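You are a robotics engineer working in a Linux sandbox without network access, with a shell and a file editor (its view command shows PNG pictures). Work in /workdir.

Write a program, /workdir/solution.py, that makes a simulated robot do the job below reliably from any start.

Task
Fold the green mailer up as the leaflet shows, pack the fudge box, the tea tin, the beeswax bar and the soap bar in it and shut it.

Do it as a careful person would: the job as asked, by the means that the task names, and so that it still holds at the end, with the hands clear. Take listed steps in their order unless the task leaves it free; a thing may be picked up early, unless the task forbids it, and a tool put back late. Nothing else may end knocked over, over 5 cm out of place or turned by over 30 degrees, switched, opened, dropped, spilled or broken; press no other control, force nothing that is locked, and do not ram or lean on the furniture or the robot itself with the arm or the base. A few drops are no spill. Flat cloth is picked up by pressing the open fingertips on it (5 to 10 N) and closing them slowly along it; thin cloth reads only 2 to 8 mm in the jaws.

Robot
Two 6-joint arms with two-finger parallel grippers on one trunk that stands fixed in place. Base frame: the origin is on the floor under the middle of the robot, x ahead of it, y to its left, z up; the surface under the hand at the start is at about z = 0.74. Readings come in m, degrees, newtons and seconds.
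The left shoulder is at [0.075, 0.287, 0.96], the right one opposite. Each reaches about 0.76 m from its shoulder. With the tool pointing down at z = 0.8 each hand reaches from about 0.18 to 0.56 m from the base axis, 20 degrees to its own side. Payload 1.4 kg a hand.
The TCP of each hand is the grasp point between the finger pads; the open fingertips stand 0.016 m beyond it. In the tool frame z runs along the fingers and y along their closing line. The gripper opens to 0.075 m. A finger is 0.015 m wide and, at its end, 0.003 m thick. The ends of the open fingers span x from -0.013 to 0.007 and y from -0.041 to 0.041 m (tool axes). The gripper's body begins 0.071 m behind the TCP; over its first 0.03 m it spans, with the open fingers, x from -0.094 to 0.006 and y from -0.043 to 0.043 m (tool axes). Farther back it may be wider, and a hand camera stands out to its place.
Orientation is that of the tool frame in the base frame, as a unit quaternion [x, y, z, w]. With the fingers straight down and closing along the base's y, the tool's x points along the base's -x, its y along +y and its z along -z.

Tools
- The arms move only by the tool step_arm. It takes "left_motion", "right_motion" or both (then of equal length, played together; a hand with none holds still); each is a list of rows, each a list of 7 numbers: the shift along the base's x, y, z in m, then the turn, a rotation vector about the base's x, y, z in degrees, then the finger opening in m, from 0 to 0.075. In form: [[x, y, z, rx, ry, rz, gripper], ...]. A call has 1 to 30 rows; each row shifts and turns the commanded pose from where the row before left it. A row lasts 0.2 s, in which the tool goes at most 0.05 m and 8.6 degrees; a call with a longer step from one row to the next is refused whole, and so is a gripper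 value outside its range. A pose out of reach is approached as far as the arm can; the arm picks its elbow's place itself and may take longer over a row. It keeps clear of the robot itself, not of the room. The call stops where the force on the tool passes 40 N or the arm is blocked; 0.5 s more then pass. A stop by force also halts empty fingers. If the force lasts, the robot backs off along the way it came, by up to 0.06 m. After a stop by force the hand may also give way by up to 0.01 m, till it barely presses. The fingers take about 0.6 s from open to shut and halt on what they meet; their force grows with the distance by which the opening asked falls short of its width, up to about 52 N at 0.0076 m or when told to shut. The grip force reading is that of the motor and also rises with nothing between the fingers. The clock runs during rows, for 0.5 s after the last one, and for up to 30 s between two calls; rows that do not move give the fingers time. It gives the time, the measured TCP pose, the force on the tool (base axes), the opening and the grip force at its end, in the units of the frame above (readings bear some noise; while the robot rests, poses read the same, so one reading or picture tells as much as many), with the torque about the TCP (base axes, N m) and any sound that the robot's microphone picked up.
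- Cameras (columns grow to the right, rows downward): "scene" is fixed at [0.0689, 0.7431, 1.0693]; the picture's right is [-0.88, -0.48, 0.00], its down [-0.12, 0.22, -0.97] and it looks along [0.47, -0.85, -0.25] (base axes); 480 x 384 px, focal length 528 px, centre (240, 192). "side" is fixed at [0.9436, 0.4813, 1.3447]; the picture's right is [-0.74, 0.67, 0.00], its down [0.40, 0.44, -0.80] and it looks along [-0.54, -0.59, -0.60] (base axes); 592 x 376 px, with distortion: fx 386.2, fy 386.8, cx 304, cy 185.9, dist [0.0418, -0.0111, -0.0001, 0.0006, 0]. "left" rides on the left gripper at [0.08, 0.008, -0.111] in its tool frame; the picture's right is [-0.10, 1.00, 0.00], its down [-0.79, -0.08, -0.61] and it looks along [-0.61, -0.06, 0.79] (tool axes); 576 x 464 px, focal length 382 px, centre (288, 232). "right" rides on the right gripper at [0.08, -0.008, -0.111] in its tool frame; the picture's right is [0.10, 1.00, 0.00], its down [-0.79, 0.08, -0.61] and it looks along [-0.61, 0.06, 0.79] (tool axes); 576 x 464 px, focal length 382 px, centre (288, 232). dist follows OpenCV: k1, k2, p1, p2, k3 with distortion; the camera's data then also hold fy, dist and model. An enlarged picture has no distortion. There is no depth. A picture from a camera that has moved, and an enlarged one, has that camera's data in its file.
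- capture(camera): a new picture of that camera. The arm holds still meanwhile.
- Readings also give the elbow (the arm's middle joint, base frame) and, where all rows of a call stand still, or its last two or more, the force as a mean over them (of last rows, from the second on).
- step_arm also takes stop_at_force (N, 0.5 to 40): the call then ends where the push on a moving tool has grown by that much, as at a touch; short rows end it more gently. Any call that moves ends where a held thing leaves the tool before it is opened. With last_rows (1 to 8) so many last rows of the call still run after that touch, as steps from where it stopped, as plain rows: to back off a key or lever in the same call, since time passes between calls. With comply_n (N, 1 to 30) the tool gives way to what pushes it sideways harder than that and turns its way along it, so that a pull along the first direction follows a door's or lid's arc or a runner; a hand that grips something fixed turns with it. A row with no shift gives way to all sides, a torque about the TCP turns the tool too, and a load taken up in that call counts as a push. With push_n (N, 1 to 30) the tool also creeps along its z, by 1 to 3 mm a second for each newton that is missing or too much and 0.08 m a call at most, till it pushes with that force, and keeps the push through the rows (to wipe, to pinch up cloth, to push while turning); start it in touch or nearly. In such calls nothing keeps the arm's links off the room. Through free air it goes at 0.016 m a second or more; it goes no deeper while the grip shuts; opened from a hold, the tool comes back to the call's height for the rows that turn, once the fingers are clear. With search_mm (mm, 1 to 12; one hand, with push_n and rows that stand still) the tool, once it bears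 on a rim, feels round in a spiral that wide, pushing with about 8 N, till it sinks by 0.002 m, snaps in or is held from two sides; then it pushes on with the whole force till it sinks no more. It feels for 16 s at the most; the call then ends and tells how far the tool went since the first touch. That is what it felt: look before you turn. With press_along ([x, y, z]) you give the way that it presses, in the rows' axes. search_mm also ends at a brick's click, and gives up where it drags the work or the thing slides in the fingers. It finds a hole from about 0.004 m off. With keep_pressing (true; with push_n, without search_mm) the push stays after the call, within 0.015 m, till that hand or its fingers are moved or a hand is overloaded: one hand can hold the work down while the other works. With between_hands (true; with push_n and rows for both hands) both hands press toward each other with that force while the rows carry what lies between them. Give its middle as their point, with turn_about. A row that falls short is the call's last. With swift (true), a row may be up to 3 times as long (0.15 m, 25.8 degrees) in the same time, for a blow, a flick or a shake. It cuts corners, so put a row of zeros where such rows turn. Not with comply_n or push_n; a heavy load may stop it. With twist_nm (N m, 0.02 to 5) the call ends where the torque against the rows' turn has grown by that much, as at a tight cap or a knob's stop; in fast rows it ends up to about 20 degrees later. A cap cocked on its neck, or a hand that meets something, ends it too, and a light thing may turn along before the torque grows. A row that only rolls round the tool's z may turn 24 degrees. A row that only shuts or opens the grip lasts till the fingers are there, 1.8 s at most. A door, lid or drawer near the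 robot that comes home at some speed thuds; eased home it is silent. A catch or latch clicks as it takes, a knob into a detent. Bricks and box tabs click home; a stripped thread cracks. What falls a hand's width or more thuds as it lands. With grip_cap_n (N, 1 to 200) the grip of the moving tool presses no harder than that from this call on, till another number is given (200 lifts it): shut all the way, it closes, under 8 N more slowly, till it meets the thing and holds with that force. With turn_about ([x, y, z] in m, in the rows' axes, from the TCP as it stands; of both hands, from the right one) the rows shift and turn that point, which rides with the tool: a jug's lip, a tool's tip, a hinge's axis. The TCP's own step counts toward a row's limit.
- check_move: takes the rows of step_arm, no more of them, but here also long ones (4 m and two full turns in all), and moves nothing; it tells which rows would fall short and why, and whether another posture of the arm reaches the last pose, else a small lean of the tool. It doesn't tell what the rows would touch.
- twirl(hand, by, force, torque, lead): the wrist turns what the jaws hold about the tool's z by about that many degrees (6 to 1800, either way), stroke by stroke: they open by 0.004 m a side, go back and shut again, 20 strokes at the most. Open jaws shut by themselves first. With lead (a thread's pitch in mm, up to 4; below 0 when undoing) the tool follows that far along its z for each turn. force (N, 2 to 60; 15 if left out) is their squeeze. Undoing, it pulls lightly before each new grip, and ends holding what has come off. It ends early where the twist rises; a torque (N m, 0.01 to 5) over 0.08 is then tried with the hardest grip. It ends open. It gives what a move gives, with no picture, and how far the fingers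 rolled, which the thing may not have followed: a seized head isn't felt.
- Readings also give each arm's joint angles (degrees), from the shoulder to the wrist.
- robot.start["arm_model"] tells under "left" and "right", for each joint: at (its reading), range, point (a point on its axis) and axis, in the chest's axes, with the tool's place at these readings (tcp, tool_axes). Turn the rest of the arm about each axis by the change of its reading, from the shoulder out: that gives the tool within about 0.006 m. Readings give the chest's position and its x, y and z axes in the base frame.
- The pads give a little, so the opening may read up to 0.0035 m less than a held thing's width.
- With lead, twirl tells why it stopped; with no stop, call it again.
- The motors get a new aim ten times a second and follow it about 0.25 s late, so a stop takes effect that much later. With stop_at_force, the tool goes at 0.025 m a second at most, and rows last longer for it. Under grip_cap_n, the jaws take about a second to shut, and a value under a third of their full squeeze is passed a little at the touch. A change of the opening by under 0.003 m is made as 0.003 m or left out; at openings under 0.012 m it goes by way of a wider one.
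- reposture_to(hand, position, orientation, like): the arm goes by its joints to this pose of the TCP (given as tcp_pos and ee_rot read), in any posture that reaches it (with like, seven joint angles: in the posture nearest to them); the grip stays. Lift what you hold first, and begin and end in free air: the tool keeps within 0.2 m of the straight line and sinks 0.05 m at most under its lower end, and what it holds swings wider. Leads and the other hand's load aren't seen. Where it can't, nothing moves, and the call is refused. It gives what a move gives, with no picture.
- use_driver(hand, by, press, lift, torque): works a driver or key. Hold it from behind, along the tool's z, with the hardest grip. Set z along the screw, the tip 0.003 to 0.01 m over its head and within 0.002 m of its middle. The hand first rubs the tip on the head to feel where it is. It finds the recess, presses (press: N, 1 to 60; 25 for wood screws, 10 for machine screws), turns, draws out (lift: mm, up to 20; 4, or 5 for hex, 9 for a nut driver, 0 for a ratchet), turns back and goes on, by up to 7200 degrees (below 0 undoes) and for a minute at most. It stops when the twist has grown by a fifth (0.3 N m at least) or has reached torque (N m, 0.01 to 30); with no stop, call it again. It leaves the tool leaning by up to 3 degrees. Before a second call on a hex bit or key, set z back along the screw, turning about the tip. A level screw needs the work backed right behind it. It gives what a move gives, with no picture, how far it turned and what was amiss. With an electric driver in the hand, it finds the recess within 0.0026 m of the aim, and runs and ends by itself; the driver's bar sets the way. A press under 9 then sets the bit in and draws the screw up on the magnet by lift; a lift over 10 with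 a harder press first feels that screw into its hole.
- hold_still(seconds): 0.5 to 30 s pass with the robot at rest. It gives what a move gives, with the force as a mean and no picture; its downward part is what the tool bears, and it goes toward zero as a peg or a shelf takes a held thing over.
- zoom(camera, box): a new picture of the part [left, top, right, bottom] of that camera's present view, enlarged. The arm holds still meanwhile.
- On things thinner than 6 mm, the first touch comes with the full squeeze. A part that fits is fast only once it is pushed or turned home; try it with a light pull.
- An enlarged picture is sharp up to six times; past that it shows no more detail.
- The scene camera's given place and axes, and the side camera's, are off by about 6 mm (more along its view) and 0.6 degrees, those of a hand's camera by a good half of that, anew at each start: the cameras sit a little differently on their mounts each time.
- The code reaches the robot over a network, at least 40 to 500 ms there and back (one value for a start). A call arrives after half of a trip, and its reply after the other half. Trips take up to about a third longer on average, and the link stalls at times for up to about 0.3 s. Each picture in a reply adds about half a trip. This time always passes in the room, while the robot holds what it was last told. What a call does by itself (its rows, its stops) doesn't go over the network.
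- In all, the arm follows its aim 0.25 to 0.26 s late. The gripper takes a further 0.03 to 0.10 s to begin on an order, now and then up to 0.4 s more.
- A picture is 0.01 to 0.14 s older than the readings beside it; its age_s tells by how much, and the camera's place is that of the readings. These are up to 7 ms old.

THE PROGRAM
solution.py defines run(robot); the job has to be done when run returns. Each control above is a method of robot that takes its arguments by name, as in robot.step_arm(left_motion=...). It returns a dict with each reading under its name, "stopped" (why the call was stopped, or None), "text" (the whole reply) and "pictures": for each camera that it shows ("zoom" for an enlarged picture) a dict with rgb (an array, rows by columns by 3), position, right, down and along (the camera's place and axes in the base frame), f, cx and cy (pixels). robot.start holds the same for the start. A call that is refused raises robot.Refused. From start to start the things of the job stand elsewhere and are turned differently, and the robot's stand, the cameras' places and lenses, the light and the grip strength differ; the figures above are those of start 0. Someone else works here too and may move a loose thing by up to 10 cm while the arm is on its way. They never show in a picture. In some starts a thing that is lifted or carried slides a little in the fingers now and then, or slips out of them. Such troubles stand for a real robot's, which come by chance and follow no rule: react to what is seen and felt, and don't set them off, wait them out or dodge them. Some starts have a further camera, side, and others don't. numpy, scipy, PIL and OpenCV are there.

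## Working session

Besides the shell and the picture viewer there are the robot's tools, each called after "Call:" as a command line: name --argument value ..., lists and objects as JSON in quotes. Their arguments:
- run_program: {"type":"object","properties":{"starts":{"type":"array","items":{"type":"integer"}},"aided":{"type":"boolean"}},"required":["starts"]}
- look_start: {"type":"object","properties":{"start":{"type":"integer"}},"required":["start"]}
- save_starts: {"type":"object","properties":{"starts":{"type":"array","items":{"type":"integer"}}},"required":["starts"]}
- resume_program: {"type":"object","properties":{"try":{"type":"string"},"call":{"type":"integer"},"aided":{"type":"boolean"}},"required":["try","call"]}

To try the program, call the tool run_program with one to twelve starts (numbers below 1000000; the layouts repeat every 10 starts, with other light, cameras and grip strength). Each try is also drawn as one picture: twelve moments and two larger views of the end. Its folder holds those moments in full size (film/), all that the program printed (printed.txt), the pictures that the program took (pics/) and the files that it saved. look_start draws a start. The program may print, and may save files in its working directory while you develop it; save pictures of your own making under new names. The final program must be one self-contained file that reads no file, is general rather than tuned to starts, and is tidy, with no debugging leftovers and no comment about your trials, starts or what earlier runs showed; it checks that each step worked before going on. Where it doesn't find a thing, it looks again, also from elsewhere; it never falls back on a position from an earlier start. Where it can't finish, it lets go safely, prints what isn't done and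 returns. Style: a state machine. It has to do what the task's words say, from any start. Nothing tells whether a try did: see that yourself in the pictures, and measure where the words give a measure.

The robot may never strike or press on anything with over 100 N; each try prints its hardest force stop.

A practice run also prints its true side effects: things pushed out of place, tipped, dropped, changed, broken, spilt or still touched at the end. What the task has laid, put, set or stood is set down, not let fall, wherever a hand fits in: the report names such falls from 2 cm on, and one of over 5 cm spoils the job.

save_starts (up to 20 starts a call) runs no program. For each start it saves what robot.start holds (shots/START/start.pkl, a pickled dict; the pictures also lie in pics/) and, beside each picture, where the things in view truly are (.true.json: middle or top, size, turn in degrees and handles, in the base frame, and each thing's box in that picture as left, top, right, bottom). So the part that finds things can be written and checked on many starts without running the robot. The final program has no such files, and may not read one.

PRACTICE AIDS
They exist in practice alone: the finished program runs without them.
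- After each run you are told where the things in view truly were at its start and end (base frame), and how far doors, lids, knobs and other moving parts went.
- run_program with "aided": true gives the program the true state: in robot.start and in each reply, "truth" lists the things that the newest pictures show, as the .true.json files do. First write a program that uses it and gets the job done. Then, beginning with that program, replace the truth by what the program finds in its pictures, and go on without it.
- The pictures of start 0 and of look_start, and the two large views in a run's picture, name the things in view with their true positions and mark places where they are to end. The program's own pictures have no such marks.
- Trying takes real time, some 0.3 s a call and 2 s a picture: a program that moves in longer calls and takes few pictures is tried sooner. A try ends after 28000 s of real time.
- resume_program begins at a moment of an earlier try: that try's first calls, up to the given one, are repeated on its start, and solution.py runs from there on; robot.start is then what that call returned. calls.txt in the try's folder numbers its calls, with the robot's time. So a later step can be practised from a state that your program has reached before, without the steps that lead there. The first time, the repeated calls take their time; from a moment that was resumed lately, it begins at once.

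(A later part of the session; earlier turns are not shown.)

Call:
run_program --starts '[40,42,43,45]' --aided true

```text
start 40: the program ran to its end; ended at 450 s after 280 calls; force stops 1, the hardest at 40 N; side effects: none; picture: runs/094_start40/film.png
truly, at the start (base frame, m): green mailer middle [0.453, 0.0, 0.741], turned -147.0 degrees; fudge box middle [0.4, 0.282, 0.749], turned -10.0 degrees; green mailer inside top [0.455, -0.003, 0.743], turned -147.0 degrees; tea tin middle [0.587, 0.245, 0.749], turned 179.0 degrees; beeswax bar middle [0.386, -0.454, 0.748], turned -100.0 degrees; soap bar middle [0.293, -0.324, 0.749], turned 179.0 degrees; green mailer front wall middle [0.399, 0.082, 0.741], turned to 0.0 degrees (shut 90.0, open 0.0); green mailer right front ear middle [0.287, 0.007, 0.741], turned to -0.0 degrees (shut 90.0, open 0.0); green mailer right inner wall middle [0.278, -0.114, 0.741], turned to 0.0 degrees (shut 90.0, open 0.0); green mailer right wall top middle [0.306, -0.095, 0.741], turned to 0.0 degrees (shut 90.0, open 0.0); green mailer right outer wall middle [0.335, -0.076, 0.741], turned to 0.0 degrees (shut 90.0, open 0.0); green mailer right back ear middle [0.393, -0.154, 0.741], turned to 0.0 degrees (shut 90.0, open 0.0); green mailer left front ear middle [0.512, 0.155, 0.741], turned to -0.0 degrees (shut 90.0, open 0.0); green mailer right lid wing middle [0.459, -0.23, 0.741], turned to 0.0 degrees (shut 90.0, open 0.0); green mailer back wall middle [0.506, -0.082, 0.741], turned to -0.0 degrees (shut 90.0, open 0.0); green mailer left outer wall middle [0.57, 0.077, 0.741], turned to 0.0 degrees (shut 90.0, open 0.0)
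truly, at the end (base frame, m): green mailer middle [0.363, -0.005, 0.761], turned -90.0 degrees; fudge box middle [0.365, 0.427, 0.749], turned 24.0 degrees; green mailer inside top [0.368, -0.005, 0.762], turned -90.0 degrees; tea tin middle [0.487, 0.429, 0.749], turned -162.0 degrees; beeswax bar middle [0.386, -0.454, 0.748], turned -100.0 degrees; soap bar middle [0.469, -0.391, 0.749], turned 168.0 degrees; green mailer left back ear middle [0.457, 0.13, 0.742], turned to 0.2 degrees (shut 90.0, open 0.0); green mailer right back ear middle [0.457, -0.139, 0.743], turned to 0.9 degrees (shut 90.0, open 0.0); green mailer right wall top middle [0.363, -0.179, 0.761], turned to -0.0 degrees (shut 90.0, open 0.0); green mailer left wall top middle [0.363, 0.17, 0.761], turned to -0.0 degrees (shut 90.0, open 0.0); green mailer left outer wall middle [0.363, 0.135, 0.761], turned to 0.0 degrees (shut 90.0, open 0.0); green mailer right outer wall middle [0.363, -0.145, 0.761], turned to 0.1 degrees (shut 90.0, open 0.0); green mailer right inner wall middle [0.364, -0.214, 0.762], turned to 0.0 degrees (shut 90.0, open 0.0); green mailer left inner wall middle [0.363, 0.205, 0.761], turned to -0.0 degrees (shut 90.0, open 0.0); green mailer left front ear middle [0.302, 0.13, 0.811], turned to -5.3 degrees (shut 90.0, open 0.0); green mailer right front ear middle [0.301, -0.139, 0.811], turned to -7.1 degrees (shut 90.0, open 0.0)
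truly, parts that move: green mailer front wall turns from 90 (shut) to 0 (open) degrees: 0 at the start, 0 to 152 on the way, 82.1 at the end; green mailer right front ear turns from 90 (shut) to 0 (open) degrees: -0 at the start, -36.1 to 17 on the way, -7.1 at the end; green mailer right inner wall turns from 90 (shut) to 0 (open) degrees: 0 at the start, 0 to 0 on the way, 0 at the end; green mailer right wall top turns from 90 (shut) to 0 (open) degrees: 0 at the start, 0 to 0 on the way, -0 at the end; green mailer right outer wall turns from 90 (shut) to 0 (open) degrees: 0 at the start, 0 to 1.5 on the way, 0.1 at the end; green mailer right back ear turns from 90 (shut) to 0 (open) degrees: 0 at the start, 0 to 1 on the way, 0.9 at the end; green mailer left front ear turns from 90 (shut) to 0 (open) degrees: -0 at the start, -36.7 to 18.7 on the way, -5.3 at the end; green mailer right lid wing turns from 90 (shut) to 0 (open) degrees: 0 at the start, 0 to 0.1 on the way, 0.1 at the end

start 42: the program ran to its end; ended at 611 s after 362 calls; force stops 0; side effects: none; picture: runs/094_start42/film.png
truly, at the start (base frame, m): green mailer middle [0.363, 0.098, 0.741], turned -114.0 degrees; fudge box middle [0.329, 0.464, 0.749], turned -102.0 degrees; green mailer inside top [0.367, 0.096, 0.743], turned -114.0 degrees; tea tin middle [0.615, 0.343, 0.749], turned 96.0 degrees; beeswax bar middle [0.424, -0.227, 0.748], turned 122.0 degrees; soap bar middle [0.52, -0.262, 0.749], turned 48.0 degrees; green mailer right wall top middle [0.291, -0.061, 0.741], turned to 0.0 degrees (shut 90.0, open 0.0); green mailer right outer wall middle [0.305, -0.03, 0.741], turned to 0.0 degrees (shut 90.0, open 0.0); green mailer right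 inner wall middle [0.277, -0.093, 0.741], turned to 0.0 degrees (shut 90.0, open 0.0); green mailer right front ear middle [0.219, 0.015, 0.741], turned to -0.0 degrees (shut 90.0, open 0.0); green mailer right back ear middle [0.396, -0.065, 0.741], turned to 0.0 degrees (shut 90.0, open 0.0); green mailer front wall middle [0.274, 0.138, 0.741], turned to 0.0 degrees (shut 90.0, open 0.0); green mailer left front ear middle [0.331, 0.261, 0.741], turned to -0.0 degrees (shut 90.0, open 0.0); green mailer back wall middle [0.453, 0.057, 0.741], turned to -0.0 degrees (shut 90.0, open 0.0); green mailer left outer wall middle [0.421, 0.225, 0.741], turned to 0.0 degrees (shut 90.0, open 0.0); green mailer right lid wing middle [0.492, -0.093, 0.741], turned to 0.0 degrees (shut 90.0, open 0.0)
truly, at the end (base frame, m): green mailer middle [0.358, -0.005, 0.761], turned -90.0 degrees; fudge box middle [0.329, 0.464, 0.749], turned -102.0 degrees; green mailer inside top [0.362, -0.005, 0.762], turned -90.0 degrees; tea tin middle [0.453, 0.438, 0.749], turned -160.0 degrees; beeswax bar middle [0.374, -0.438, 0.748], turned 157.0 degrees; soap bar middle [0.493, -0.407, 0.749], turned -14.0 degrees; green mailer left back ear middle [0.452, 0.13, 0.742], turned to 0.1 degrees (shut 90.0, open 0.0); green mailer right back ear middle [0.452, -0.14, 0.742], turned to 0.0 degrees (shut 90.0, open 0.0); green mailer right wall top middle [0.358, -0.18, 0.762], turned to -0.0 degrees (shut 90.0, open 0.0); green mailer right outer wall middle [0.358, -0.145, 0.761], turned to 0.2 degrees (shut 90.0, open 0.0); green mailer left wall top middle [0.359, 0.17, 0.761], turned to -0.0 degrees (shut 90.0, open 0.0); green mailer left outer wall middle [0.358, 0.135, 0.761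], turned to -0.0 degrees (shut 90.0, open 0.0); green mailer right inner wall middle [0.358, -0.214, 0.762], turned to 0.0 degrees (shut 90.0, open 0.0); green mailer left inner wall middle [0.359, 0.204, 0.761], turned to -0.0 degrees (shut 90.0, open 0.0); green mailer right front ear middle [0.297, -0.139, 0.811], turned to -6.4 degrees (shut 90.0, open 0.0); green mailer left lid wing middle [0.552, 0.115, 0.742], turned to 0.1 degrees (shut 90.0, open 0.0)
truly, parts that move: green mailer right wall top turns from 90 (shut) to 0 (open) degrees: 0 at the start, 0 to 0 on the way, -0 at the end; green mailer right outer wall turns from 90 (shut) to 0 (open) degrees: 0 at the start, 0 to 1.4 on the way, 0.2 at the end; green mailer right inner wall turns from 90 (shut) to 0 (open) degrees: 0 at the start, 0 to 0 on the way, 0 at the end; green mailer right front ear turns from 90 (shut) to 0 (open) degrees: -0 at the start, -36.1 to 16.9 on the way, -6.4 at the end; green mailer right back ear turns from 90 (shut) to 0 (open) degrees: 0 at the start, 0 to 0 on the way, 0 at the end; green mailer front wall turns from 90 (shut) to 0 (open) degrees: 0 at the start, 0 to 130.1 on the way, 84.9 at the end; green mailer left front ear turns from 90 (shut) to 0 (open) degrees: -0 at the start, -36.2 to 18 on the way, -7 at the end; green mailer back wall turns from 90 (shut) to 0 (open) degrees: -0 at the start, -0 to 54.4 on the way, 18.9 at the end

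start 43: the program ran to its end; ended at 414 s after 264 calls; force stops 1, the hardest at 40 N; side effects: none; picture: runs/094_start43/film.png
truly, at the start (base frame, m): green mailer middle [0.398, 0.118, 0.741], turned -80.0 degrees; fudge box middle [0.351, 0.486, 0.749], turned 34.0 degrees; green mailer inside top [0.401, 0.118, 0.743], turned -80.0 degrees; tea tin middle [0.515, 0.473, 0.749], turned 60.0 degrees; beeswax bar middle [0.484, -0.254, 0.748], turned 49.0 degrees; soap bar middle [0.577, -0.142, 0.749], turned 143.0 degrees; green mailer left front ear middle [0.279, 0.234, 0.741], turned to -0.0 degrees (shut 90.0, open 0.0); green mailer left outer wall middle [0.374, 0.256, 0.741], turned to 0.0 degrees (shut 90.0, open 0.0); green mailer left wall top middle [0.368, 0.29, 0.741], turned to 0.0 degrees (shut 90.0, open 0.0); green mailer left inner wall middle [0.362, 0.324, 0.741], turned to 0.0 degrees (shut 90.0, open 0.0); green mailer front wall middle [0.301, 0.101, 0.741], turned to 0.0 degrees (shut 90.0, open 0.0); green mailer left back ear middle [0.47, 0.267, 0.741], turned to 0.0 degrees (shut 90.0, open 0.0); green mailer back wall middle [0.494, 0.134, 0.741], turned to -0.0 degrees (shut 90.0, open 0.0); green mailer left lid wing middle [0.57, 0.27, 0.741], turned to 0.0 degrees (shut 90.0, open 0.0); green mailer right front ear middle [0.325, -0.031, 0.741], turned to -0.0 degrees (shut 90.0, open 0.0); green mailer right outer wall middle [0.421, -0.02, 0.741], turned to 0.0 degrees (shut 90.0, open 0.0)
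truly, at the end (base frame, m): green mailer middle [0.36, -0.012, 0.762], turned -90.0 degrees; fudge box middle [0.351, 0.486, 0.749], turned 34.0 degrees; green mailer inside top [0.364, -0.012, 0.763], turned -90.0 degrees; tea tin middle [0.515, 0.473, 0.749], turned 60.0 degrees; beeswax bar middle [0.353, -0.414, 0.748], turned -20.0 degrees; soap bar middle [0.468, -0.414, 0.749], turned 165.0 degrees; green mailer right front ear middle [0.299, -0.147, 0.813], turned to -7.9 degrees (shut 90.0, open 0.0); green mailer left front ear middle [0.298, 0.122, 0.813], turned to -5.0 degrees (shut 90.0, open 0.0); green mailer left inner wall middle [0.358, 0.197, 0.762], turned to -0.0 degrees (shut 90.0, open 0.0); green mailer right inner wall middle [0.361, -0.221, 0.763], turned to 0.0 degrees (shut 90.0, open 0.0); green mailer left wall top middle [0.359, 0.163, 0.762], turned to 0.0 degrees (shut 90.0, open 0.0); green mailer right wall top middle [0.361, -0.187, 0.762], turned to -0.0 degrees (shut 90.0, open 0.0); green mailer left outer wall middle [0.359, 0.128, 0.762], turned to 0.0 degrees (shut 90.0, open 0.0); green mailer right outer wall middle [0.361, -0.152, 0.762], turned to 0.2 degrees (shut 90.0, open 0.0); green mailer left back ear middle [0.452, 0.124, 0.742], turned to 0.8 degrees (shut 90.0, open 0.0); green mailer right back ear middle [0.454, -0.146, 0.742], turned to 0.2 degrees (shut 90.0, open 0.0)
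truly, parts that move: green mailer left front ear turns from 90 (shut) to 0 (open) degrees: -0 at the start, -36.2 to 6.4 on the way, -5 at the end; green mailer left outer wall turns from 90 (shut) to 0 (open) degrees: 0 at the start, 0 to 1.8 on the way, 0 at the end; green mailer left wall top turns from 90 (shut) to 0 (open) degrees: 0 at the start, 0 to 0 on the way, 0 at the end; green mailer left inner wall turns from 90 (shut) to 0 (open) degrees: 0 at the start, 0 to 0 on the way, -0 at the end; green mailer front wall turns from 90 (shut) to 0 (open) degrees: 0 at the start, 0 to 152.5 on the way, 82.3 at the end; green mailer left back ear turns from 90 (shut) to 0 (open) degrees: 0 at the start, 0 to 1 on the way, 0.8 at the end; green mailer back wall turns from 90 (shut) to 0 (open) degrees: -0 at the start, -0 to 55.1 on the way, 18.5 at the end; green mailer left lid wing turns from 90 (shut) to 0 (open) degrees: 0 at the start, 0 to 0.2 on the way, 0.2 at the end

start 45: the program ran to its end; ended at 838 s after 511 calls; force stops 5, the hardest at 46 N; side effects: gift mailer left back ear is still touched; gift mailer right inner is still touched; picture: runs/094_start45/film.png
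truly, at the start (base frame, m): green mailer middle [0.413, 0.002, 0.741], turned -103.0 degrees; fudge box middle [0.512, 0.292, 0.749], turned -139.0 degrees; green mailer inside top [0.417, 0.001, 0.743], turned -103.0 degrees; tea tin middle [0.496, 0.466, 0.749], turned -34.0 degrees; beeswax bar middle [0.314, -0.265, 0.748], turned 77.0 degrees; soap bar middle [0.372, -0.357, 0.749], turned 9.0 degrees; green mailer right front ear middle [0.288, -0.108, 0.741], turned to -0.0 degrees (shut 90.0, open 0.0); green mailer right outer wall middle [0.382, -0.134, 0.741], turned to 0.0 degrees (shut 90.0, open 0.0); green mailer right wall top middle [0.374, -0.168, 0.741], turned to 0.0 degrees (shut 90.0, open 0.0); green mailer left front ear middle [0.348, 0.155, 0.741], turned to -0.0 degrees (shut 90.0, open 0.0); green mailer right inner wall middle [0.366, -0.202, 0.741], turned to 0.0 degrees (shut 90.0, open 0.0); green mailer front wall middle [0.317, 0.024, 0.741], turned to 0.0 degrees (shut 90.0, open 0.0); green mailer left outer wall middle [0.444, 0.139, 0.741], turned to 0.0 degrees (shut 90.0, open 0.0); green mailer right back ear middle [0.477, -0.151, 0.741], turned to 0.0 degrees (shut 90.0, open 0.0); green mailer left wall top middle [0.452, 0.173, 0.741], turned to 0.0 degrees (shut 90.0, open 0.0); green mailer left inner wall middle [0.459, 0.206, 0.741], turned to 0.0 degrees (shut 90.0, open 0.0)
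truly, at the end (base frame, m): green mailer middle [0.41, -0.014, 0.742], turned -83.0 degrees; fudge box middle [0.364, 0.422, 0.749], turned -157.0 degrees; green mailer inside top [0.414, -0.014, 0.743], turned -83.0 degrees; tea tin middle [0.496, 0.466, 0.749], turned -34.0 degrees; beeswax bar middle [0.334, -0.472, 0.748], turned -31.0 degrees; soap bar middle [0.456, -0.441, 0.749], turned -19.0 degrees; green mailer left back ear middle [0.434, 0.098, 0.773], turned to 83.1 degrees (shut 90.0, open 0.0); green mailer right inner wall middle [0.422, -0.111, 0.803], turned to 80.9 degrees (shut 90.0, open 0.0); green mailer right front ear middle [0.384, -0.123, 0.774], turned to 89.3 degrees (shut 90.0, open 0.0); green mailer right wall top middle [0.426, -0.143, 0.804], turned to 36.9 degrees (shut 90.0, open 0.0); green mailer left front ear middle [0.357, 0.09, 0.774], turned to 80.1 degrees (shut 90.0, open 0.0); green mailer left outer wall middle [0.393, 0.125, 0.742], turned to 0.1 degrees (shut 90.0, open 0.0); green mailer right outer wall middle [0.424, -0.133, 0.771], turned to 69.6 degrees (shut 90.0, open 0.0); green mailer right back ear middle [0.46, -0.115, 0.773], turned to 87.5 degrees (shut 90.0, open 0.0); green mailer left wall top middle [0.388, 0.159, 0.742], turned to -0.0 degrees (shut 90.0, open 0.0); green mailer left lid wing middle [0.467, 0.114, 0.871], turned to 0.1 degrees (shut 90.0, open 0.0)
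truly, parts that move: green mailer right front ear turns from 90 (shut) to 0 (open) degrees: -0 at the start, -36.2 to 150.4 on the way, 89.3 at the end; green mailer right outer wall turns from 90 (shut) to 0 (open) degrees: 0 at the start, 0 to 90.4 on the way, 69.6 at the end; green mailer right wall top turns from 90 (shut) to 0 (open) degrees: 0 at the start, -0.1 to 61.2 on the way, 36.9 at the end; green mailer left front ear turns from 90 (shut) to 0 (open) degrees: -0 at the start, -37 to 156.6 on the way, 80.1 at the end; green mailer right inner wall turns from 90 (shut) to 0 (open) degrees: 0 at the start, 0 to 122 on the way, 80.9 at the end; green mailer front wall turns from 90 (shut) to 0 (open) degrees: 0 at the start, -0.2 to 134.7 on the way, 82.1 at the end; green mailer left outer wall turns from 90 (shut) to 0 (open) degrees: 0 at the start, -0.1 to 1.8 on the way, 0.1 at the end; green mailer right back ear turns from 90 (shut) to 0 (open) degrees: 0 at the start, -16.8 to 146.2 on the way, 87.5 at the end
```

```bash
cd /workdir; cat lb lg lv lw; for s in 40 42 43; do echo "#### $s"; ./lb 094_start$s | uniq | cut -c1-190 | tail -32; done
```

```text
#!/bin/sh
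# very brief log: states, troubles, jumps
for d in $(ls -d /workdir/runs/$1*); do echo "# $(basename $d)"; grep -v '^  \[[0-9]*\] \.\|stops so far\|^ see\|^ loc\|^ put\|^ tour\|blank [0-9]\|click, click' $d/log.txt | sed 's/  */ /g; s/^== //; s/ @/@/' | cut -c1-${2:-130} | awk '{ if ($0 ~ /^[a-z_]*@[0-9]*$/) { split($0,a,"@"); if (a[1]==last) printf ",%s", a[2]; else printf " %s", $0; last=a[1]; nl=1 } else { if (nl) print ""; print; nl=0; last="" } } END {print ""}'; done
#!/bin/sh
# brief log of a run: lg [pattern] [width]
for d in $(ls -d /workdir/runs/${1:-$(ls /workdir/runs | tail -1 | cut -c1-3)}*); do echo "# $(basename $d)"; grep -v '^  \[[0-9]*\] \.\|stops so far' $d/log.txt | sed 's/  */ /g' | cut -c1-${2:-200}; done
#!/bin/sh
# full log between two calls: lv pattern from to [width]
d=$(ls -d /workdir/runs/$1* | tail -1); awk -v a=$2 -v b=$3 '{ if (match($0,/[\[@][0-9]+[\] ]/) && RSTART<22 && $0 !~ /^ (loc|put|scan|see)/) n=substr($0,RSTART+1,RLENGTH-2)+0; if (n>=a && n<=b) print }' $d/log.txt | sed 's/  */ /g; s/\[ /[/g' | cut -c1-${4:-220}
#!/bin/sh
# verbose log without the side walls' angles
/workdir/lv $1 $2 $3 400 | sed -E 's/ (LfE|LbE|RfE|RbE|Louter|Router|Ltop|Rtop|Linner|Rinner|front|back)=[0-9()-]*//g' | cut -c1-${4:-190}
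#### 40
# 094_start40
 wake@0 calibrate@3
 [7] blank [450 4] -147 | 453 0 741 -147.0 
 calibrate@35 find_goods@35
 scan bees [ 392 -455] 80 e[ 6 -1] 0; tea [592 250] -1 e[5 5] 0; soap [ 297 -325] -1 e[ 4 -1] 0; fudg [400 284] -11 e[0 2] -1;
 find_goods@54 clear_table@54,72,86,106 place_blank@106
 [112] blank [452 4] -147 | 453 0 741 -147.0 
 [118] stopped in row 3 (left hand): the force on the tool passed its limit at 40 N (reset) [3.3, -1.1, -0.4] [0.4, 0.4, 1.1]
!! place blank: the arm stopped short: stopped in row 3 (left hand): the 
 place_blank@118
 [128] blank [451 2] -146 | 451 -3 742 -146.0 
 place_blank@132
 [137] blank [393 -54] -127 | 393 -59 742 -127.0 
 place_blank@141
 [146] blank [377 -93] -118 | 375 -97 742 -118.0 
 place_blank@149
 [154] blank [ 374 -105] -116 | 373 -109 742 -116.0 
 place_blank@160
 [164] blank [370 -46] -98 | 369 -50 742 -98.0 
 place_blank@170
 [174] blank [377 -9] -92 | 375 -13 742 -92.0 
 recalibrate@174 start_front@201,235 raise_front@235,256 raise_back@256
!! raise back: the left hand cannot reach [0.5 0.2 0.8]
 raise_back@258
!! raise back: the left hand cannot reach [0.5 0.2 0.8]
 raise_back@269
!! raise back: the left hand cannot reach [0.5 0.2 0.8]
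STOPPED at raise_back

#### 42
 scan bees [ 430 -222] -58 e[6 5] -0;
 clear_table@73
!! clear table: the beeswax bar is not where it was
 clear_table@76
 scan bees [ 431 -219] -58 e[7 8] 0;
 clear_table@100
 [108] stopped in row 3 (right hand): the held thing left the tool (reset) [2.7, -0.4, 1.9] [1.1, 0.4, -2.2]
!! clear table: the beeswax bar is not in the fingers
 clear_table@109
 scan bees [ 430 -220] -58 e[7 7] 0;
 clear_table@132
!! clear table: the beeswax bar is not where it was
 clear_table@135
 scan bees [ 428 -221] -58 e[5 6] 0;
 clear_table@158,170,183,191,210 place_blank@210
 [214] blank [365 105] -114 | 363 98 741 -114.0 
 place_blank@217
 [221] blank [382 115] -105 | 380 108 742 -106.0 
 place_blank@225
 [229] blank [376 -19] -101 | 373 -27 742 -101.0 
 place_blank@232
 [237] blank [384 -10] -95 | 381 -18 742 -95.0 
 place_blank@240
 [245] blank [387 -8] -93 | 384 -16 742 -94.0 
 recalibrate@245 start_front@275,306 raise_front@306,323,339 raise_back@339
!! raise back: the left hand cannot reach [0.5 0.2 0.8]
 raise_back@340
!! raise back: the left hand cannot reach [0.5 0.2 0.8]
 raise_back@351
!! raise back: the left hand cannot reach [0.5 0.2 0.8]
STOPPED at raise_back

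#### 43
# 094_start43
 wake@0 calibrate@3
 [7] blank [398 128] -80 | 398 118 741 -80.0 
 calibrate@45 find_goods@45
 scan bees [ 497 -239] 49 e[13 15] 0; tea [521 489] 61 e[ 6 16] 1; soap [ 589 -127] -37 e[12 15] 0; fudg [354 500] 35 e[ 3 14] 1;
 find_goods@60 clear_table@60,75,96 place_blank@96
 [101] blank [401 131] -80 | 398 118 741 -80.0 
 place_blank@108
 [112] blank [393 134] -84 | 389 121 742 -84.0 
 place_blank@116
 [121] blank [390 54] -90 | 386 41 742 -90.0 
 place_blank@124
 [130] blank [388 27] -91 | 383 13 742 -91.0 
 place_blank@133
 [139] blank [392 6] -90 | 387 -7 742 -90.0 
 recalibrate@139 start_front@168,217 raise_front@217
 [224] stopped in row 6 (right hand): the force on the tool passed its limit at 40 N (reset) [1.4, 0.1, -1.5] [0.1, 0.2, 0.4]
!! raise front: the arm stopped short: stopped in row 6 (right hand): the
 raise_front@224,252 raise_back@252
!! raise back: a hand cannot reach its place
 raise_back@258
!! raise back: a hand cannot reach its place
STOPPED at raise_back
```

```bash
cd /workdir; ./lv 094_start40 112 119 230; echo; ./lv 094_start40 235 262 230; echo; ./lv 094_start43 217 225 230; ./lv 094_start43 250 260 200;  ./lv 094_start42 322 342 200
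```

```text
 [112] blank [452 4] -147 | 453 0 741 -147.0 
 [113] .shove l [-181.7 -96.3 13.9] m[-1 2 2] r1 g0.0 F5 | 453 0 741 -147.0 
 [118] stopped in row 3 (left hand): the force on the tool passed its limit at 40 N (reset) [3.3, -1.1, -0.4] [0.4, 0.4, 1.1]
!! place blank: the arm stopped short: stopped in row 3 (left hand): the 
== place_blank @118
 [119] .back_off l [-182.5 -100.7 5.4] m[-3 1 2] r0 g30.0 F3 | 451 -3 742 -146.0 

 [237] .pinch travel lr | 389 -14 742 -93.0 front=66
 [238] .pinch l [-165. -84.7 64.1] m[-3 -1 -2] r1 g50.0 F2 ; r [162.3 -87.6 64.1] m[0 -4 -2] r1 g49.6 F2 | 389 -14 742 -93.0 front=66
 [243] .pinch l [-129.2 -84.3 35.4] m[0 -3 -1] r0 g50.0 F2 ; r [130.6 -80.2 34.4] m[2 2 -2] r0 g49.6 F3 | 389 -14 742 -93.0 front=66
 [244] .pinch l [-127. -81.4 37.2] m[2 0 1] r1 g2.0 F2 ; r [128.6 -74.8 36.6] m[0 7 1] r1 g2.0 F2 | 387 -12 742 -92.0 RfE=16 LfE=18 front=64
 [245] .take_front_ears l [-127.1 -77.6 39. ] m[2 -3 0] r1 g2.0 F3 ; r [130.7 -74.4 37. ] m[2 0 -2] r0 g2.0 F4 | 388 -13 742 -92.0 RfE=17 LfE=19 front=65
 [246] .overfold l [-128.5 -68.5 37.8] m[2 -3 -1] r1 g2.0 P[-1 2 -9] F11 ; r [129.5 -65.8 37.5] m[-1 -1 -1] r0 g2.0 P[1 2 -9] F9 | 386 -13 742 -92.0 front=93
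 [247] .overfold l [-127.7 -56. 35.7] m[2 -3 -1] r1 g2.2 P[-1 2 -13] F14 ; r [128.7 -55.4 35.5] m[-1 -3 -1] r1 g2.2 P[0 2 -13] F14 | 387 -13 742 -93.0 RfE=-13 LfE=-12 front=122
 [248] .overfold l [-125. -46.4 30.3] m[3 -4 -1] r2 g2.2 P[-2 1 -14] F14 ; r [126.7 -46.3 31.3] m[-1 -4 0] r1 g2.2 P[1 1 -14] F15 | 387 -13 741 -93.0 RfE=-26 LfE=-25 front=147
 [249] .overfold l [-123.7 -46.2 31.5] m[2 -8 1] r2 g2.6 P[0 2 -14] F18 ; r [124.9 -47.5 32.3] m[0 -9 2] r2 g2.4 P[0 1 -14] F20 | 387 -13 741 -93.0 RfE=-36 LfE=-37 front=152
 [250] .overfold l [-128.5 -70.1 37.4] m[2 -3 -1] r1 g2.0 P[-1 0 -2] F2 ; r [129.3 -68.3 36.7] m[-1 -1 -2] r1 g2.0 P[1 0 -1] F3 | 387 -13 741 -93.0 RfE=2 LfE=3 front=89
 [251] .overfold l [-132.7 -104.1 38.6] m[1 1 0] r1 g2.0 P[0 0 0] F5 ; r [125.7 -90.4 37. ] m[0 2 -1] r1 g2.0 P[2 -1 2] F2 | 360 -4 742 -90.0 RfE=2 LfE=3 front=87
 [252] .drop_ears l [-129.2 -66.5 39. ] m[1 0 1] r1 g30.0 F3 ; r [130.1 -65.8 38. ] m[0 1 0] r1 g30.0 F2 | 362 -4 757 -90.0 t13 LfE=-5 RfE=-6 front=84
 [253] .drop_ears l [-169.7 -66.5 110.3] m[-1 0 0] r1 g30.0 F3 ; r [167.6 -68.1 109.5] m[-2 -2 0] r0 g30.0 F4 | 363 -5 761 -90.0 t17 RfE=-7 LfE=-5 front=82
 [254] .stand_back travel lr | 363 -5 761 -90.0 t17 LfE=-5 RfE=-7
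 see 365 0 -90 t17 err [2 5] 0 sh 0.61 front=81 back=18
== raise_front @256
== raise_back @256
 [258] .take_back_ears travel lr | 363 -5 761 -90.0 t17 LfE=-5 RfE=-7
!! raise back: the left hand cannot reach [0.5 0.2 0.8]
== raise_back @258
 [259] .back_off l [-159.6 66.6 63.8] m[0 0 0] r1 g68.0 F3 ; r [161.6 69.8 63.3] m[2 3 -1] r1 g67.6 F5 | 363 -5 761 -90.0 t17 LfE=-5 RfE=-7
 [260] .back_off l [-177.3 86.5 105.8] m[1 1 1] r0 g68.0 F7 | 363 -5 761 -90.0 t17 RfE=-7
 [261] .back_off r [176.5 84.7 101. ] m[-2 -3 -4] r0 g67.6 F3 | 363 -5 761 -90.0 t17 RfE=-7 LfE=-5

 [219] .pinch travel lr | 389 -21 763 -91.0 t18 front=68
 [220] .pinch l [-166.8 -64.9 106.1] m[-2 0 -2] r0 g49.8 F2 ; r [163.8 -65.4 109.4] m[-1 1 0] r0 g49.8 F1 | 389 -21 763 -91.0 t18 front=68
 [221] .pinch l [-131.4 -65.2 78.9] m[-1 -1 -1] r0 g49.8 F2 ; r [129.9 -66.4 78.1] m[0 -1 -3] r1 g49.8 F5 | 389 -21 763 -91.0 t18 front=68
 [222] .pinch l [-131.1 -65.9 77.7] m[-1 -1 -2] r1 g2.0 F3 ; r [129.7 -64.5 77.9] m[0 1 -3] r0 g2.0 F2 | 388 -21 762 -91.0 t18 LfE=6 RfE=6 front=64
 [223] .take_front_ears l [-130.1 -66.2 77.6] m[0 -4 -3] r1 g2.0 F4 ; r [129.2 -63.6 78.3] m[-1 -1 -3] r0 g2.0 F4 | 387 -22 762 -91.0 t18 LfE=6 RfE=6 front=64
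 [224] stopped in row 6 (right hand): the force on the tool passed its limit at 40 N (reset) [1.4, 0.1, -1.5] [0.1, 0.2, 0.4]
!! raise front: the arm stopped short: stopped in row 6 (right hand): the
== raise_front @224
 [225] .back_off l [-131.8 -72.3 35.3] m[-1 -1 -1] r0 g30.0 F4 ; r [131.1 -71.3 36.7] m[0 -2 -1] r1 g30.0 F3 | 385 -22 742 -91.0 t1 front=70
 [250] .stand_back travel lr | 360 -12 762 -90.0 t18 LfE=-5 RfE=-8
 see 365 0 -89 t18 err [5 12] 1 sh 0.69 front=81 back=18
== raise_front @252
== raise_back @252
!! raise back: a hand cannot reach its place
 [253] .stand_back travel lr | 360 -12 762 -90.0 t18 LfE=-5 RfE=-8
 see 365 0 -89 t18 err [5 12] 1 sh 0.73 front=82 back=18 LfE=-5 RfE=-7
!! raise back: a hand cannot reach its place
== raise_back @258
 [259] .stand_back travel lr | 360 -12 762 -90.0 t18 RfE=-8 LfE=-5
 see 365 0 -89 t18 err [5 12] 1 sh 0.73 front=82 back=18 LfE=-5 RfE=-7
!! raise back: a hand cannot reach its place
STOPPED at raise_back
 [324] .pinch travel lr | 362 -5 762 -90.0 t18 LfE=-6 RfE=-6 front=82
 [325] .pinch l [-166.6 -53.8 106.1] m[-1 0 -1] r0 g50.0 F2 ; r [164.8 -54.4 107.6] m[0 1 0] r1 g49.6 F2 | 362 -5 762 -90.0 t18 RfE=-6 LfE=-6 front=82
 [326] .pinch l [-130.9 -56.3 77.9] m[-1 -1 -1] r0 g50.0 F2 ; r [131.4 -56. 79.2] m[1 1 0] r0 g49.6 F3 | 362 -5 762 -90.0 t18 LfE=-6 RfE=-6 front=82
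 [327] .pinch l [-131.3 -58.1 75.8] m[-1 -3 -3] r1 g2.2 F2 ; r [131.2 -57.3 77.9] m[1 -1 -1] r0 g2.2 F2 | 364 -5 762 -90.0 t17 LfE=-3 RfE=-3 front=79
 [328] .take_front_ears l [-131.7 -58.8 76.6] m[-1 -2 -2] r1 g2.2 F4 ; r [130.7 -57.3 78.2] m[1 0 -1] r0 g2.2 F4 | 364 -5 762 -90.0 t17 LfE=-3 RfE=-3 front=79
 [329] .overfold l [-131.9 -71.1 35.7] m[-2 -6 -3] r1 g2.2 P[0 3 -9] F13 ; r [131.4 -68.7 38.4] m[1 -3 0] r1 g2.2 P[-1 2 -11] F18 | 354 -5 742 -90.0 front=93
 [330] .overfold l [-130.8 -60.6 34.1] m[-1 -8 -2] r2 g2.2 P[0 3 -13] F15 ; r [130. -57.6 36.9] m[0 -5 1] r2 g2.2 P[-1 2 -14] F15 | 354 -5 742 -90.0 LfE=-13 RfE=-14 front=122
 [331] .overfold l [-129.1 -51.3 30.7] m[-1 -9 -1] r2 g2.2 P[0 1 -14] F16 ; r [127.6 -47.6 32.7] m[0 -5 1] r2 g2.2 P[0 1 -15] F16 | 354 -5 741 -90.0 LfE=-25 RfE=-26
 [332] .overfold l [-126.8 -51. 32.3] m[-1 -13 2] r2 g2.6 P[0 2 -14] F20 ; r [125.5 -47.2 34.1] m[0 -9 4] r2 g2.6 P[-1 1 -15] F21 | 354 -5 741 -90.0 LfE=-36 RfE=-36
 [333] .overfold l [-131.9 -72.9 36. ] m[-2 -6 -2] r2 g2.2 P[1 1 -3] F3 ; r [130.4 -70.9 38.3] m[0 -4 0] r1 g2.2 P[-1 0 -4] F3 | 354 -4 741 -90.0 LfE=3 RfE=2 front=89
 [334] .overfold l [-131.9 -71.9 36.3] m[-3 -3 -2] r1 g2.2 P[2 0 -1] F3 ; r [131.3 -71.8 38.6] m[0 -2 0] r0 g2.2 P[-1 0 -1] F3 | 355 -5 742 -90.0 LfE=2 RfE=2 front=88
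 [335] .drop_ears l [-132.2 -67.5 37.9] m[-2 -1 -1] r1 g30.0 F3 ; r [129.9 -68. 39. ] m[0 -1 1] r0 g30.0 F2 | 358 -5 758 -90.0 t15 LfE=-5 RfE=-6 front=87
 [336] .drop_ears l [-169.1 -67.2 110.5] m[0 -1 1] r1 g30.0 F4 ; r [169. -65.5 111.8] m[0 1 2] r1 g30.0 F3 | 358 -5 761 -90.0 t17 LfE=-7 RfE=-6 front=85
 [337] .stand_back travel lr | 358 -5 761 -90.0 t17 LfE=-7 RfE=-6
 see 361 2 -90 t17 err [3 7] -0 sh 0.67 front=82 back=18
== raise_front @339
== raise_back @339
 [340] .take_back_ears travel lr | 358 -5 761 -90.0 t17 RfE=-6
!! raise back: the left hand cannot reach [0.5 0.2 0.8]
== raise_back @340
 [341] .back_off l [-159.8 76.2 57.8] m[0 9 -6] r3 g68.1 F2 ; r [160. 68.7 63.8] m[0 2 0] r1 g67.3 F8 | 358 -5 761 -90.0 t17 RfE=-6
 [342] .back_off l [-176.5 92.5 99.6] m[1 4 -5] r1 g68.1 F9 | 358 -5 761 -90.0 t17 RfE=-6
```

```bash
cd /workdir; cat dev/b_arm.py; cat dev/zz_reach.py
```

```text
# ---------------------------------------------------------------- the arms

SIDE = {"left": 1, "right": -1}
JOINTS = [0, 1, 3, 4, 5, 6]
TIP = Frame((0, 0, 0.016))
WRIST = vec(-0.044, 0, -0.182)
OPEN, SHUT = 0.075, 0.0
TRUNK = vec(0.162, 0.85)                          # the x and z of the trunk's upper front edge
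STIFFNESS = vec(80, 80, 80, 10, 10, 10)           # N m per radian, joint by joint
DRAG = np.radians([0.2, 0.8, 0.55, 0.33, 0.38, 0.48])  # how far a joint trails its command
FLEX = np.radians([0.06, 0.05, 0.1, 0.66, 0.6, 0.6])    # radians per N m, unseen by the readings
LINK_MASS = (1.2, 0.9, 0.6, 0.8)

# The arm's error terms and their spreads: joint zeros, sag, backlash, base and camera mount.
ZERO, SAG, LASH, BASE, MOUNT = (slice(6 * k, 6 * k + 6) for k in range(5))
ERROR_SPREAD = np.r_[np.radians([0.7, 0.7, 0.7, 3, 3, 3]), np.radians([0.01, 0.06, 0.1, 0.4, 0.3, 0.01]),
                     np.radians([0.1] * 6), [0.015] * 3, np.radians([0.8] * 3),
                     [0.003] * 3, np.radians([0.4] * 3)]


def finger_hulls(gap):
    """Convex pieces of the fingers and their rail, in the fingertip frame."""
    sections = [(0.0, -0.006, 0.003), (-0.018, -0.022, 0.007), (-0.046, -0.05, 0.014),
                (-0.066, -0.094, 0.023), (-0.088, -0.094, 0.023)]
    hulls = [[(x, side * (gap / 2 + y), z) for z, back, thick in pair for x in (0.006, back) for y in (0, thick)]
             for side in (1, -1) for pair in zip(sections, sections[1:])]
    hulls.append([(x, y, z) for x in (0.008, -0.096) for y in (-0.05, 0.05) for z in (-0.074, -0.106)])
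    return np.array(hulls)


class Arm:
    """One arm: its kinematics as read, and the errors that lie between reading and truth."""

    def __init__(self, name, start):
        model, chest = start["arm_model"][name], vec(*start["chest position"])
        self.name, self.side = name, SIDE[name]
        self.at = np.radians(model["at"])[JOINTS]
        self.range = np.radians(model["range"])[JOINTS]
        self.points = np.array(model["point"])[JOINTS] + chest
        self.axes = np.array([unit(a) for a in np.array(model["axis"])[JOINTS]])
        self.rest = Frame(model["tcp"] + chest, orthonormal(np.array(model["tool_axes"]).T)) @ TIP
        self.error = np.zeros(30)
        self.read(start)
        self.mount = self.reading.inverse() @ camera_frame(start["pictures"][name])
        self.lose_track()
        self.sense, self.trim, self.drag = np.zeros(6), np.zeros(6), DRAG.copy()
        self.doubt = np.tile(np.diag(np.radians([0.4, 0.2]) ** 2), (6, 1, 1))
        self.grip = self.gap

    def lose_track(self):
        """Take the readings for the command, which is not known exactly."""
        self.sent, self.command, self.wanted = self.reading, self.q.copy(), self.q.copy()
        self.load = np.zeros(6)

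    def read(self, reply):
        name = self.name
        self.reading = Frame(reply[name + "_tcp_pos"], Rotation.from_quat(reply[name + "_ee_rot"]).as_matrix()) @ TIP
        self.q = self.solve(self.reading, np.radians(reply[name + "_joint angles"])[JOINTS])[0]
        self.gap = reply[name + "_finger_gap"]

    def chain(self, q):
        """The fingertip frame, and each joint's point and axis, at joint angles q."""
        axes, shift = np.eye(3), np.zeros(3)
        points, lines = np.empty((6, 3)), np.empty((6, 3))
        for j, (line, point, angle) in enumerate(zip(self.axes, self.points, q - self.at)):
            points[j], lines[j] = axes @ point + shift, axes @ line
            axes = axes @ rot(line * angle)
            shift = points[j] - axes @ point
        return Frame(shift, axes) @ self.rest, points, lines

    def jacobian(self, q):
        tip, points, lines = self.chain(q)
        return tip, np.vstack([np.cross(lines, tip.origin - points).T, lines.T])

    def solve(self, goal, q, offset=0.0):
        """Joint angles for a fingertip frame, and by how much they miss it (m); at a joint's end the turn gives way."""
        weight, (low, high) = vec(1, 1, 1, 0.05, 0.05, 0.05), self.range.T + offset + [[0.01], [-0.01]]
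        for _ in range(40):
            tip, jacobian = self.jacobian(q)
            miss, jacobian = goal.minus(tip) * weight, jacobian * weight[:, None]
            step = np.zeros(6)
            for _ in range(2):
                jacobian = jacobian * ~((q <= low) & (step < 0) | (q >= high) & (step > 0))
                step = np.linalg.solve(jacobian.T @ jacobian + 1e-6 * np.eye(6), miss @ jacobian)
            if np.abs(step).max() < 2e-5:
                break
            q = np.clip(q + step * min(1, 0.4 / np.abs(step).max()), low, high)
        return q, np.linalg.norm(miss)

    def gravity(self, q):
        tip, points, lines = self.chain(q)
        centres = [points[1:3].mean(0), points[2:4].mean(0), points[4], tip @ vec(-0.044, 0, -0.116)]
        weights = 9.8 * np.array(LINK_MASS)[:, None] * (np.arange(6) <= np.array([[1], [2], [3], [5]]))
        arms = np.array(centres)[:, None] - points
        return (weights * (arms[..., 0] * lines[:, 1] - arms[..., 1] * lines[:, 0])).sum(0)

    def footing(self, error):
        axes = rot(error[BASE][3:])
        return Frame(self.points[0] - axes @ self.points[0] + error[BASE][:3], axes)

    def true_tip(self, q, lag, error, torque=None):
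        torque = self.gravity(q) if torque is None else torque
        bent = q + error[ZERO] + error[SAG] * torque + error[LASH] * np.tanh(lag / 0.002)
        return self.footing(error) @ self.chain(bent)[0]

    def true_mount(self, error):
        return self.mount.nudged(error[MOUNT])

    @property
    def tip(self):
        """Where the fingertips truly are."""
        return self.true_tip(self.q - self.flex(self.q, self.load), self.command - self.q, self.error)

    @property
    def goal(self):
        """Where the fingertips are meant to be."""
        return self.true_tip(self.wanted - self.flex(self.wanted, self.load), np.zeros(6), self.error)

    @property
    def miss(self):
        """How far the fingertips are from their goal (m); a degree counts as a good millimetre and a half."""
        step = self.tip.minus(self.goal)
        return max(np.linalg.norm(step[:3]), np.linalg.norm(step[3:]) / 11)

    @property
    def push(self):
        """The force that the fingertips exert, judged by how far the joints stay behind."""
        levers = self.jacobian(self.q)[1][:3].T / STIFFNESS[:, None]
        return self.load[:3] + np.linalg.lstsq(levers, self.wanted - self.q, rcond=None)[0]

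    def hulls(self):
        """Convex pieces that hold the whole arm."""
        tip, (_, shoulder, elbow, knuckle, motor, _) = self.tip, self.chain(self.q)[1]
        wrist, palm, eye = tip @ np.array([WRIST, (-0.044, 0, -0.125), self.mount.origin])
        limbs = [(shoulder, elbow, 0.06), (elbow, knuckle, 0.06), (knuckle, wrist, 0.04), (wrist, palm, 0.032),
                 (wrist, wrist + 0.07 * unit(motor - wrist), 0.034), (palm, eye, 0.007), (eye, eye, 0.025)]
        return [*(tip @ finger_hulls(self.gap)), *(np.r_[a + r * CUBE, b + r * CUBE] for a, b, r in limbs)]

    def flex(self, q, load):
        """How far the links bend back behind the joints' readings under a load."""
        return FLEX * (load @ self.jacobian(q)[1]) if load.any() else 0

    def angles_for(self, goal, near=None, load=np.zeros(6)):
        """The joint readings that put the fingertips truly at `goal`, and the miss (m)."""
        near = self.wanted if near is None else near
        offset = self.error[ZERO] + self.error[SAG] * self.gravity(near)
        q, miss = self.solve(self.footing(self.error).inverse() @ goal, near + offset, offset)
        return q - self.error[ZERO] - self.error[SAG] * self.gravity(q - offset) + self.flex(q, load), miss

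    def sweep(self, end, count):
        """Joint angles on the way to `end`, lifted where the fingertips would sag."""
        way = np.linspace(self.wanted, end, count + 1)
        tips = [self.chain(q)[0] for q in way]
        heights = np.linspace(tips[0].origin[2], tips[-1].origin[2], count + 1)
        return [self.solve(tip.shifted((height - tip.origin[2]) * Z), q)[0] if height > tip.origin[2] + 0.001 else q
                for q, tip, height in zip(way, tips, heights)][1:]

    def learn(self):
        """In free air: revise each joint's offset and drag from where it has come to rest."""
        short = self.wanted - self.q
        for j, sense in enumerate(self.sense):
            doubt, cause = self.doubt[j] + np.diag(np.radians([0.1, 0.05]) ** 2), vec(1, sense)
            gain = doubt @ cause / (cause @ doubt @ cause + np.radians(0.12) ** 2)
            self.doubt[j] = doubt - np.outer(gain, cause @ doubt)
            self.trim[j], self.drag[j] = (self.trim[j], self.drag[j]) + gain * np.clip(short[j], -0.015, 0.015)
        self.drag = np.clip(self.drag, 0.3 * DRAG, 2 * DRAG)
        self.sense = np.where(np.abs(short) > 0.001, np.sign(short), self.sense)

    def outreach(self, frame):
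        """The frame, tilted away from the shoulder as far as the arm needs to reach it in comfort."""
        axis = np.cross(unit((frame.origin - self.points[0]) * vec(1, 1, 0)), Z)
        tilted = [Frame(frame.origin, turn(axis, tilt) @ frame.axes) for tilt in range(0, 52, 3)]
        return max(tilted, key=lambda option: min(self.slack(option), 8))

    def posture(self, goal):
        """As angles_for, whatever the arm's present posture."""
        bearing = -self.side * azimuth(goal @ WRIST - self.points[0])
        seeds = [np.radians([bearing, 40, 80, 50, yaw, roll]) for yaw in (45, 90, 135) for roll in (-80, 0, 80)]
        return self.angles_for(goal, max(seeds, key=lambda q: np.trace(self.chain(q)[0].axes.T @ goal.axes)))

    def slack(self, goal):
        """The least distance of a joint from its end at `goal` (degrees); negative if out of reach."""
        q, miss = self.posture(goal)
        if miss > 0.0002:
            return -1000 * miss
        return np.degrees(min(np.abs(q[:, None] - self.range).min(), q[2] - np.radians(50)))

    def comfort(self, goal):
        """The slack at `goal`, or less if the hand comes near the trunk."""
        parts = goal @ np.array([self.mount.origin, WRIST, (-0.08, 0.04, -0.09), (-0.08, -0.04, -0.09)])
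        room = np.hypot(*np.maximum(parts[:, ::2] - TRUNK, 0).T).min() - 0.04
        return min(self.slack(goal), room / 0.003)
exec(open('/workdir/dev/zz_off.py').read())
import sys, copy
job,_=load('093_start31/c_639'); L,R=job.rig.left,job.rig.right
class Rec:
    def __init__(s): s.arms={'left':L,'right':R}; s.left,s.right=L,R; s.clicks=0; s.log=[]
    def other(s,a): return R if a is L else L
    def move(s,ways,*a,**k):
        fr=sys._getframe(1)
        for a,w in ways.items():
            for st in (w if isinstance(w,list) else [w]):
                s.log.append((a.name,st.frame,f'{fr.f_code.co_name}:{fr.f_lineno}'))
            a.q=a.wanted=a.command=a.posture(st.frame)[0]; a.load=np.zeros(6); a.gap=a.grip=st.grip if st.grip is not None else a.grip
    travel=move
    def settle(s,*a,**k): pass
    def check_pinch(s,*a): pass
    pinch=Rig.pinch
A0={'front':89,'back':88}; EA={f'{h} {w} ear':85 for h in SIDE for w in ('front','back')}
def locked(h): return {h+' outer':90,h+' top':90,h+' inner':90}
BOX=A0|EA|locked('left')|locked('right')
STAGES={'start_front':({'back':10},lambda f:(f.hold(f.rig.left,50,109,90,35,0),f.lift_front(True),f.fold_front())),
 'raise_front':({'front':69,'back':24},lambda f:f.raise_front()),
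 'raise_back':({'front':84,'back':24},lambda f:f.raise_back()),
 'ears':({'front':84,'back':82,'left back ear':28,'right back ear':28},lambda f:[f.fold_ears(a,['back','front']) for a in (R,L)]),
 'roll1':(A0|EA,lambda f:f.roll_side(R)),'roll2':(A0|EA|locked('right'),lambda f:f.roll_side(L)),
 'start_tuck':(BOX,lambda f:f.start_tuck()),'finish_tuck':(BOX|{'tuck':50},lambda f:f.finish_tuck(155)),
 'start_wings':(BOX|{'tuck':88},lambda f:f.start_wings()),'finish_wings':(BOX|{'tuck':88,'left wing':46,'right wing':46},lambda f:f.finish_wings()),
 'shut_lid':(BOX|{'tuck':88,'left wing':88,'right wing':88},lambda f:f.shut_lid())}
def record(stage,x):
    global WORKPLACE
    L.error[:]=0;R.error[:]=0; WORKPLACE=Frame((x,0,TABLE),turn(Z,-90))
    rig=Rec(); f=Closer(rig); f.mailer=Mailer(WORKPLACE,STAGES[stage][0]); f.observe=lambda *a,**k:1; f.survey=lambda *a,**k:1; STAGES[stage][1](f); return rig.log
J33=load('093_start33/c_217')[0].rig; J4=load('092_start4/c_631')[0].rig
def errs():
    m=np.tile([-1,1,1,1,-1,-1],5)*1.; m[6:18]=1; m[18:]=[1,-1,1,-1,1,-1,1,-1,1,-1,1,-1]
    e=J33.left.error.copy(); e[4:6]=0; e[19]=0; e[21:]=0
    f=J4.left.error.copy(); f[4:6]=0; f[19]=0; f[21:]=0
    return [('0',np.zeros(30)),('33',e),('33+',e*1.25),('4+',f*1.5)]
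def margin(arm,fr):
    q,miss=arm.posture(fr)
    s=-1000*miss if miss>.0003 else np.degrees(min(np.abs(q[:,None]-arm.range).min(),q[2]-np.radians(35)))
    return s
def trunk(arm,fr):
    parts=fr@np.array([arm.mount.origin,WRIST,(-0.08,0.04,-0.09),(-0.08,-0.04,-0.09)]); return (np.hypot(*np.maximum(parts[:,::2]-TRUNK,0).T).min()-.025)*1000
def table(stage,xs):
    for x in xs:
        log=record(stage,x); cells=[]
        for nm,e in errs():
            L.error[:]=e; R.error[:]=e
            m=min(((margin({'left':L,'right':R}[a],fr),a[0]+w[-14:]) for a,fr,w in log)); cells.append((m[0],nm,m[1]))
        print(stage,x,'trunk %.0f'%min(trunk({'left':L,'right':R}[a],fr) for a,fr,w in log),' '.join(f'{nm}:{v:.0f}'+(w if v<3 else '') for v,nm,w in cells),flush=True)
if __name__=='__main__':
    for st in sys.argv[1:]: table(st,(0.355,0.37,0.385))
```

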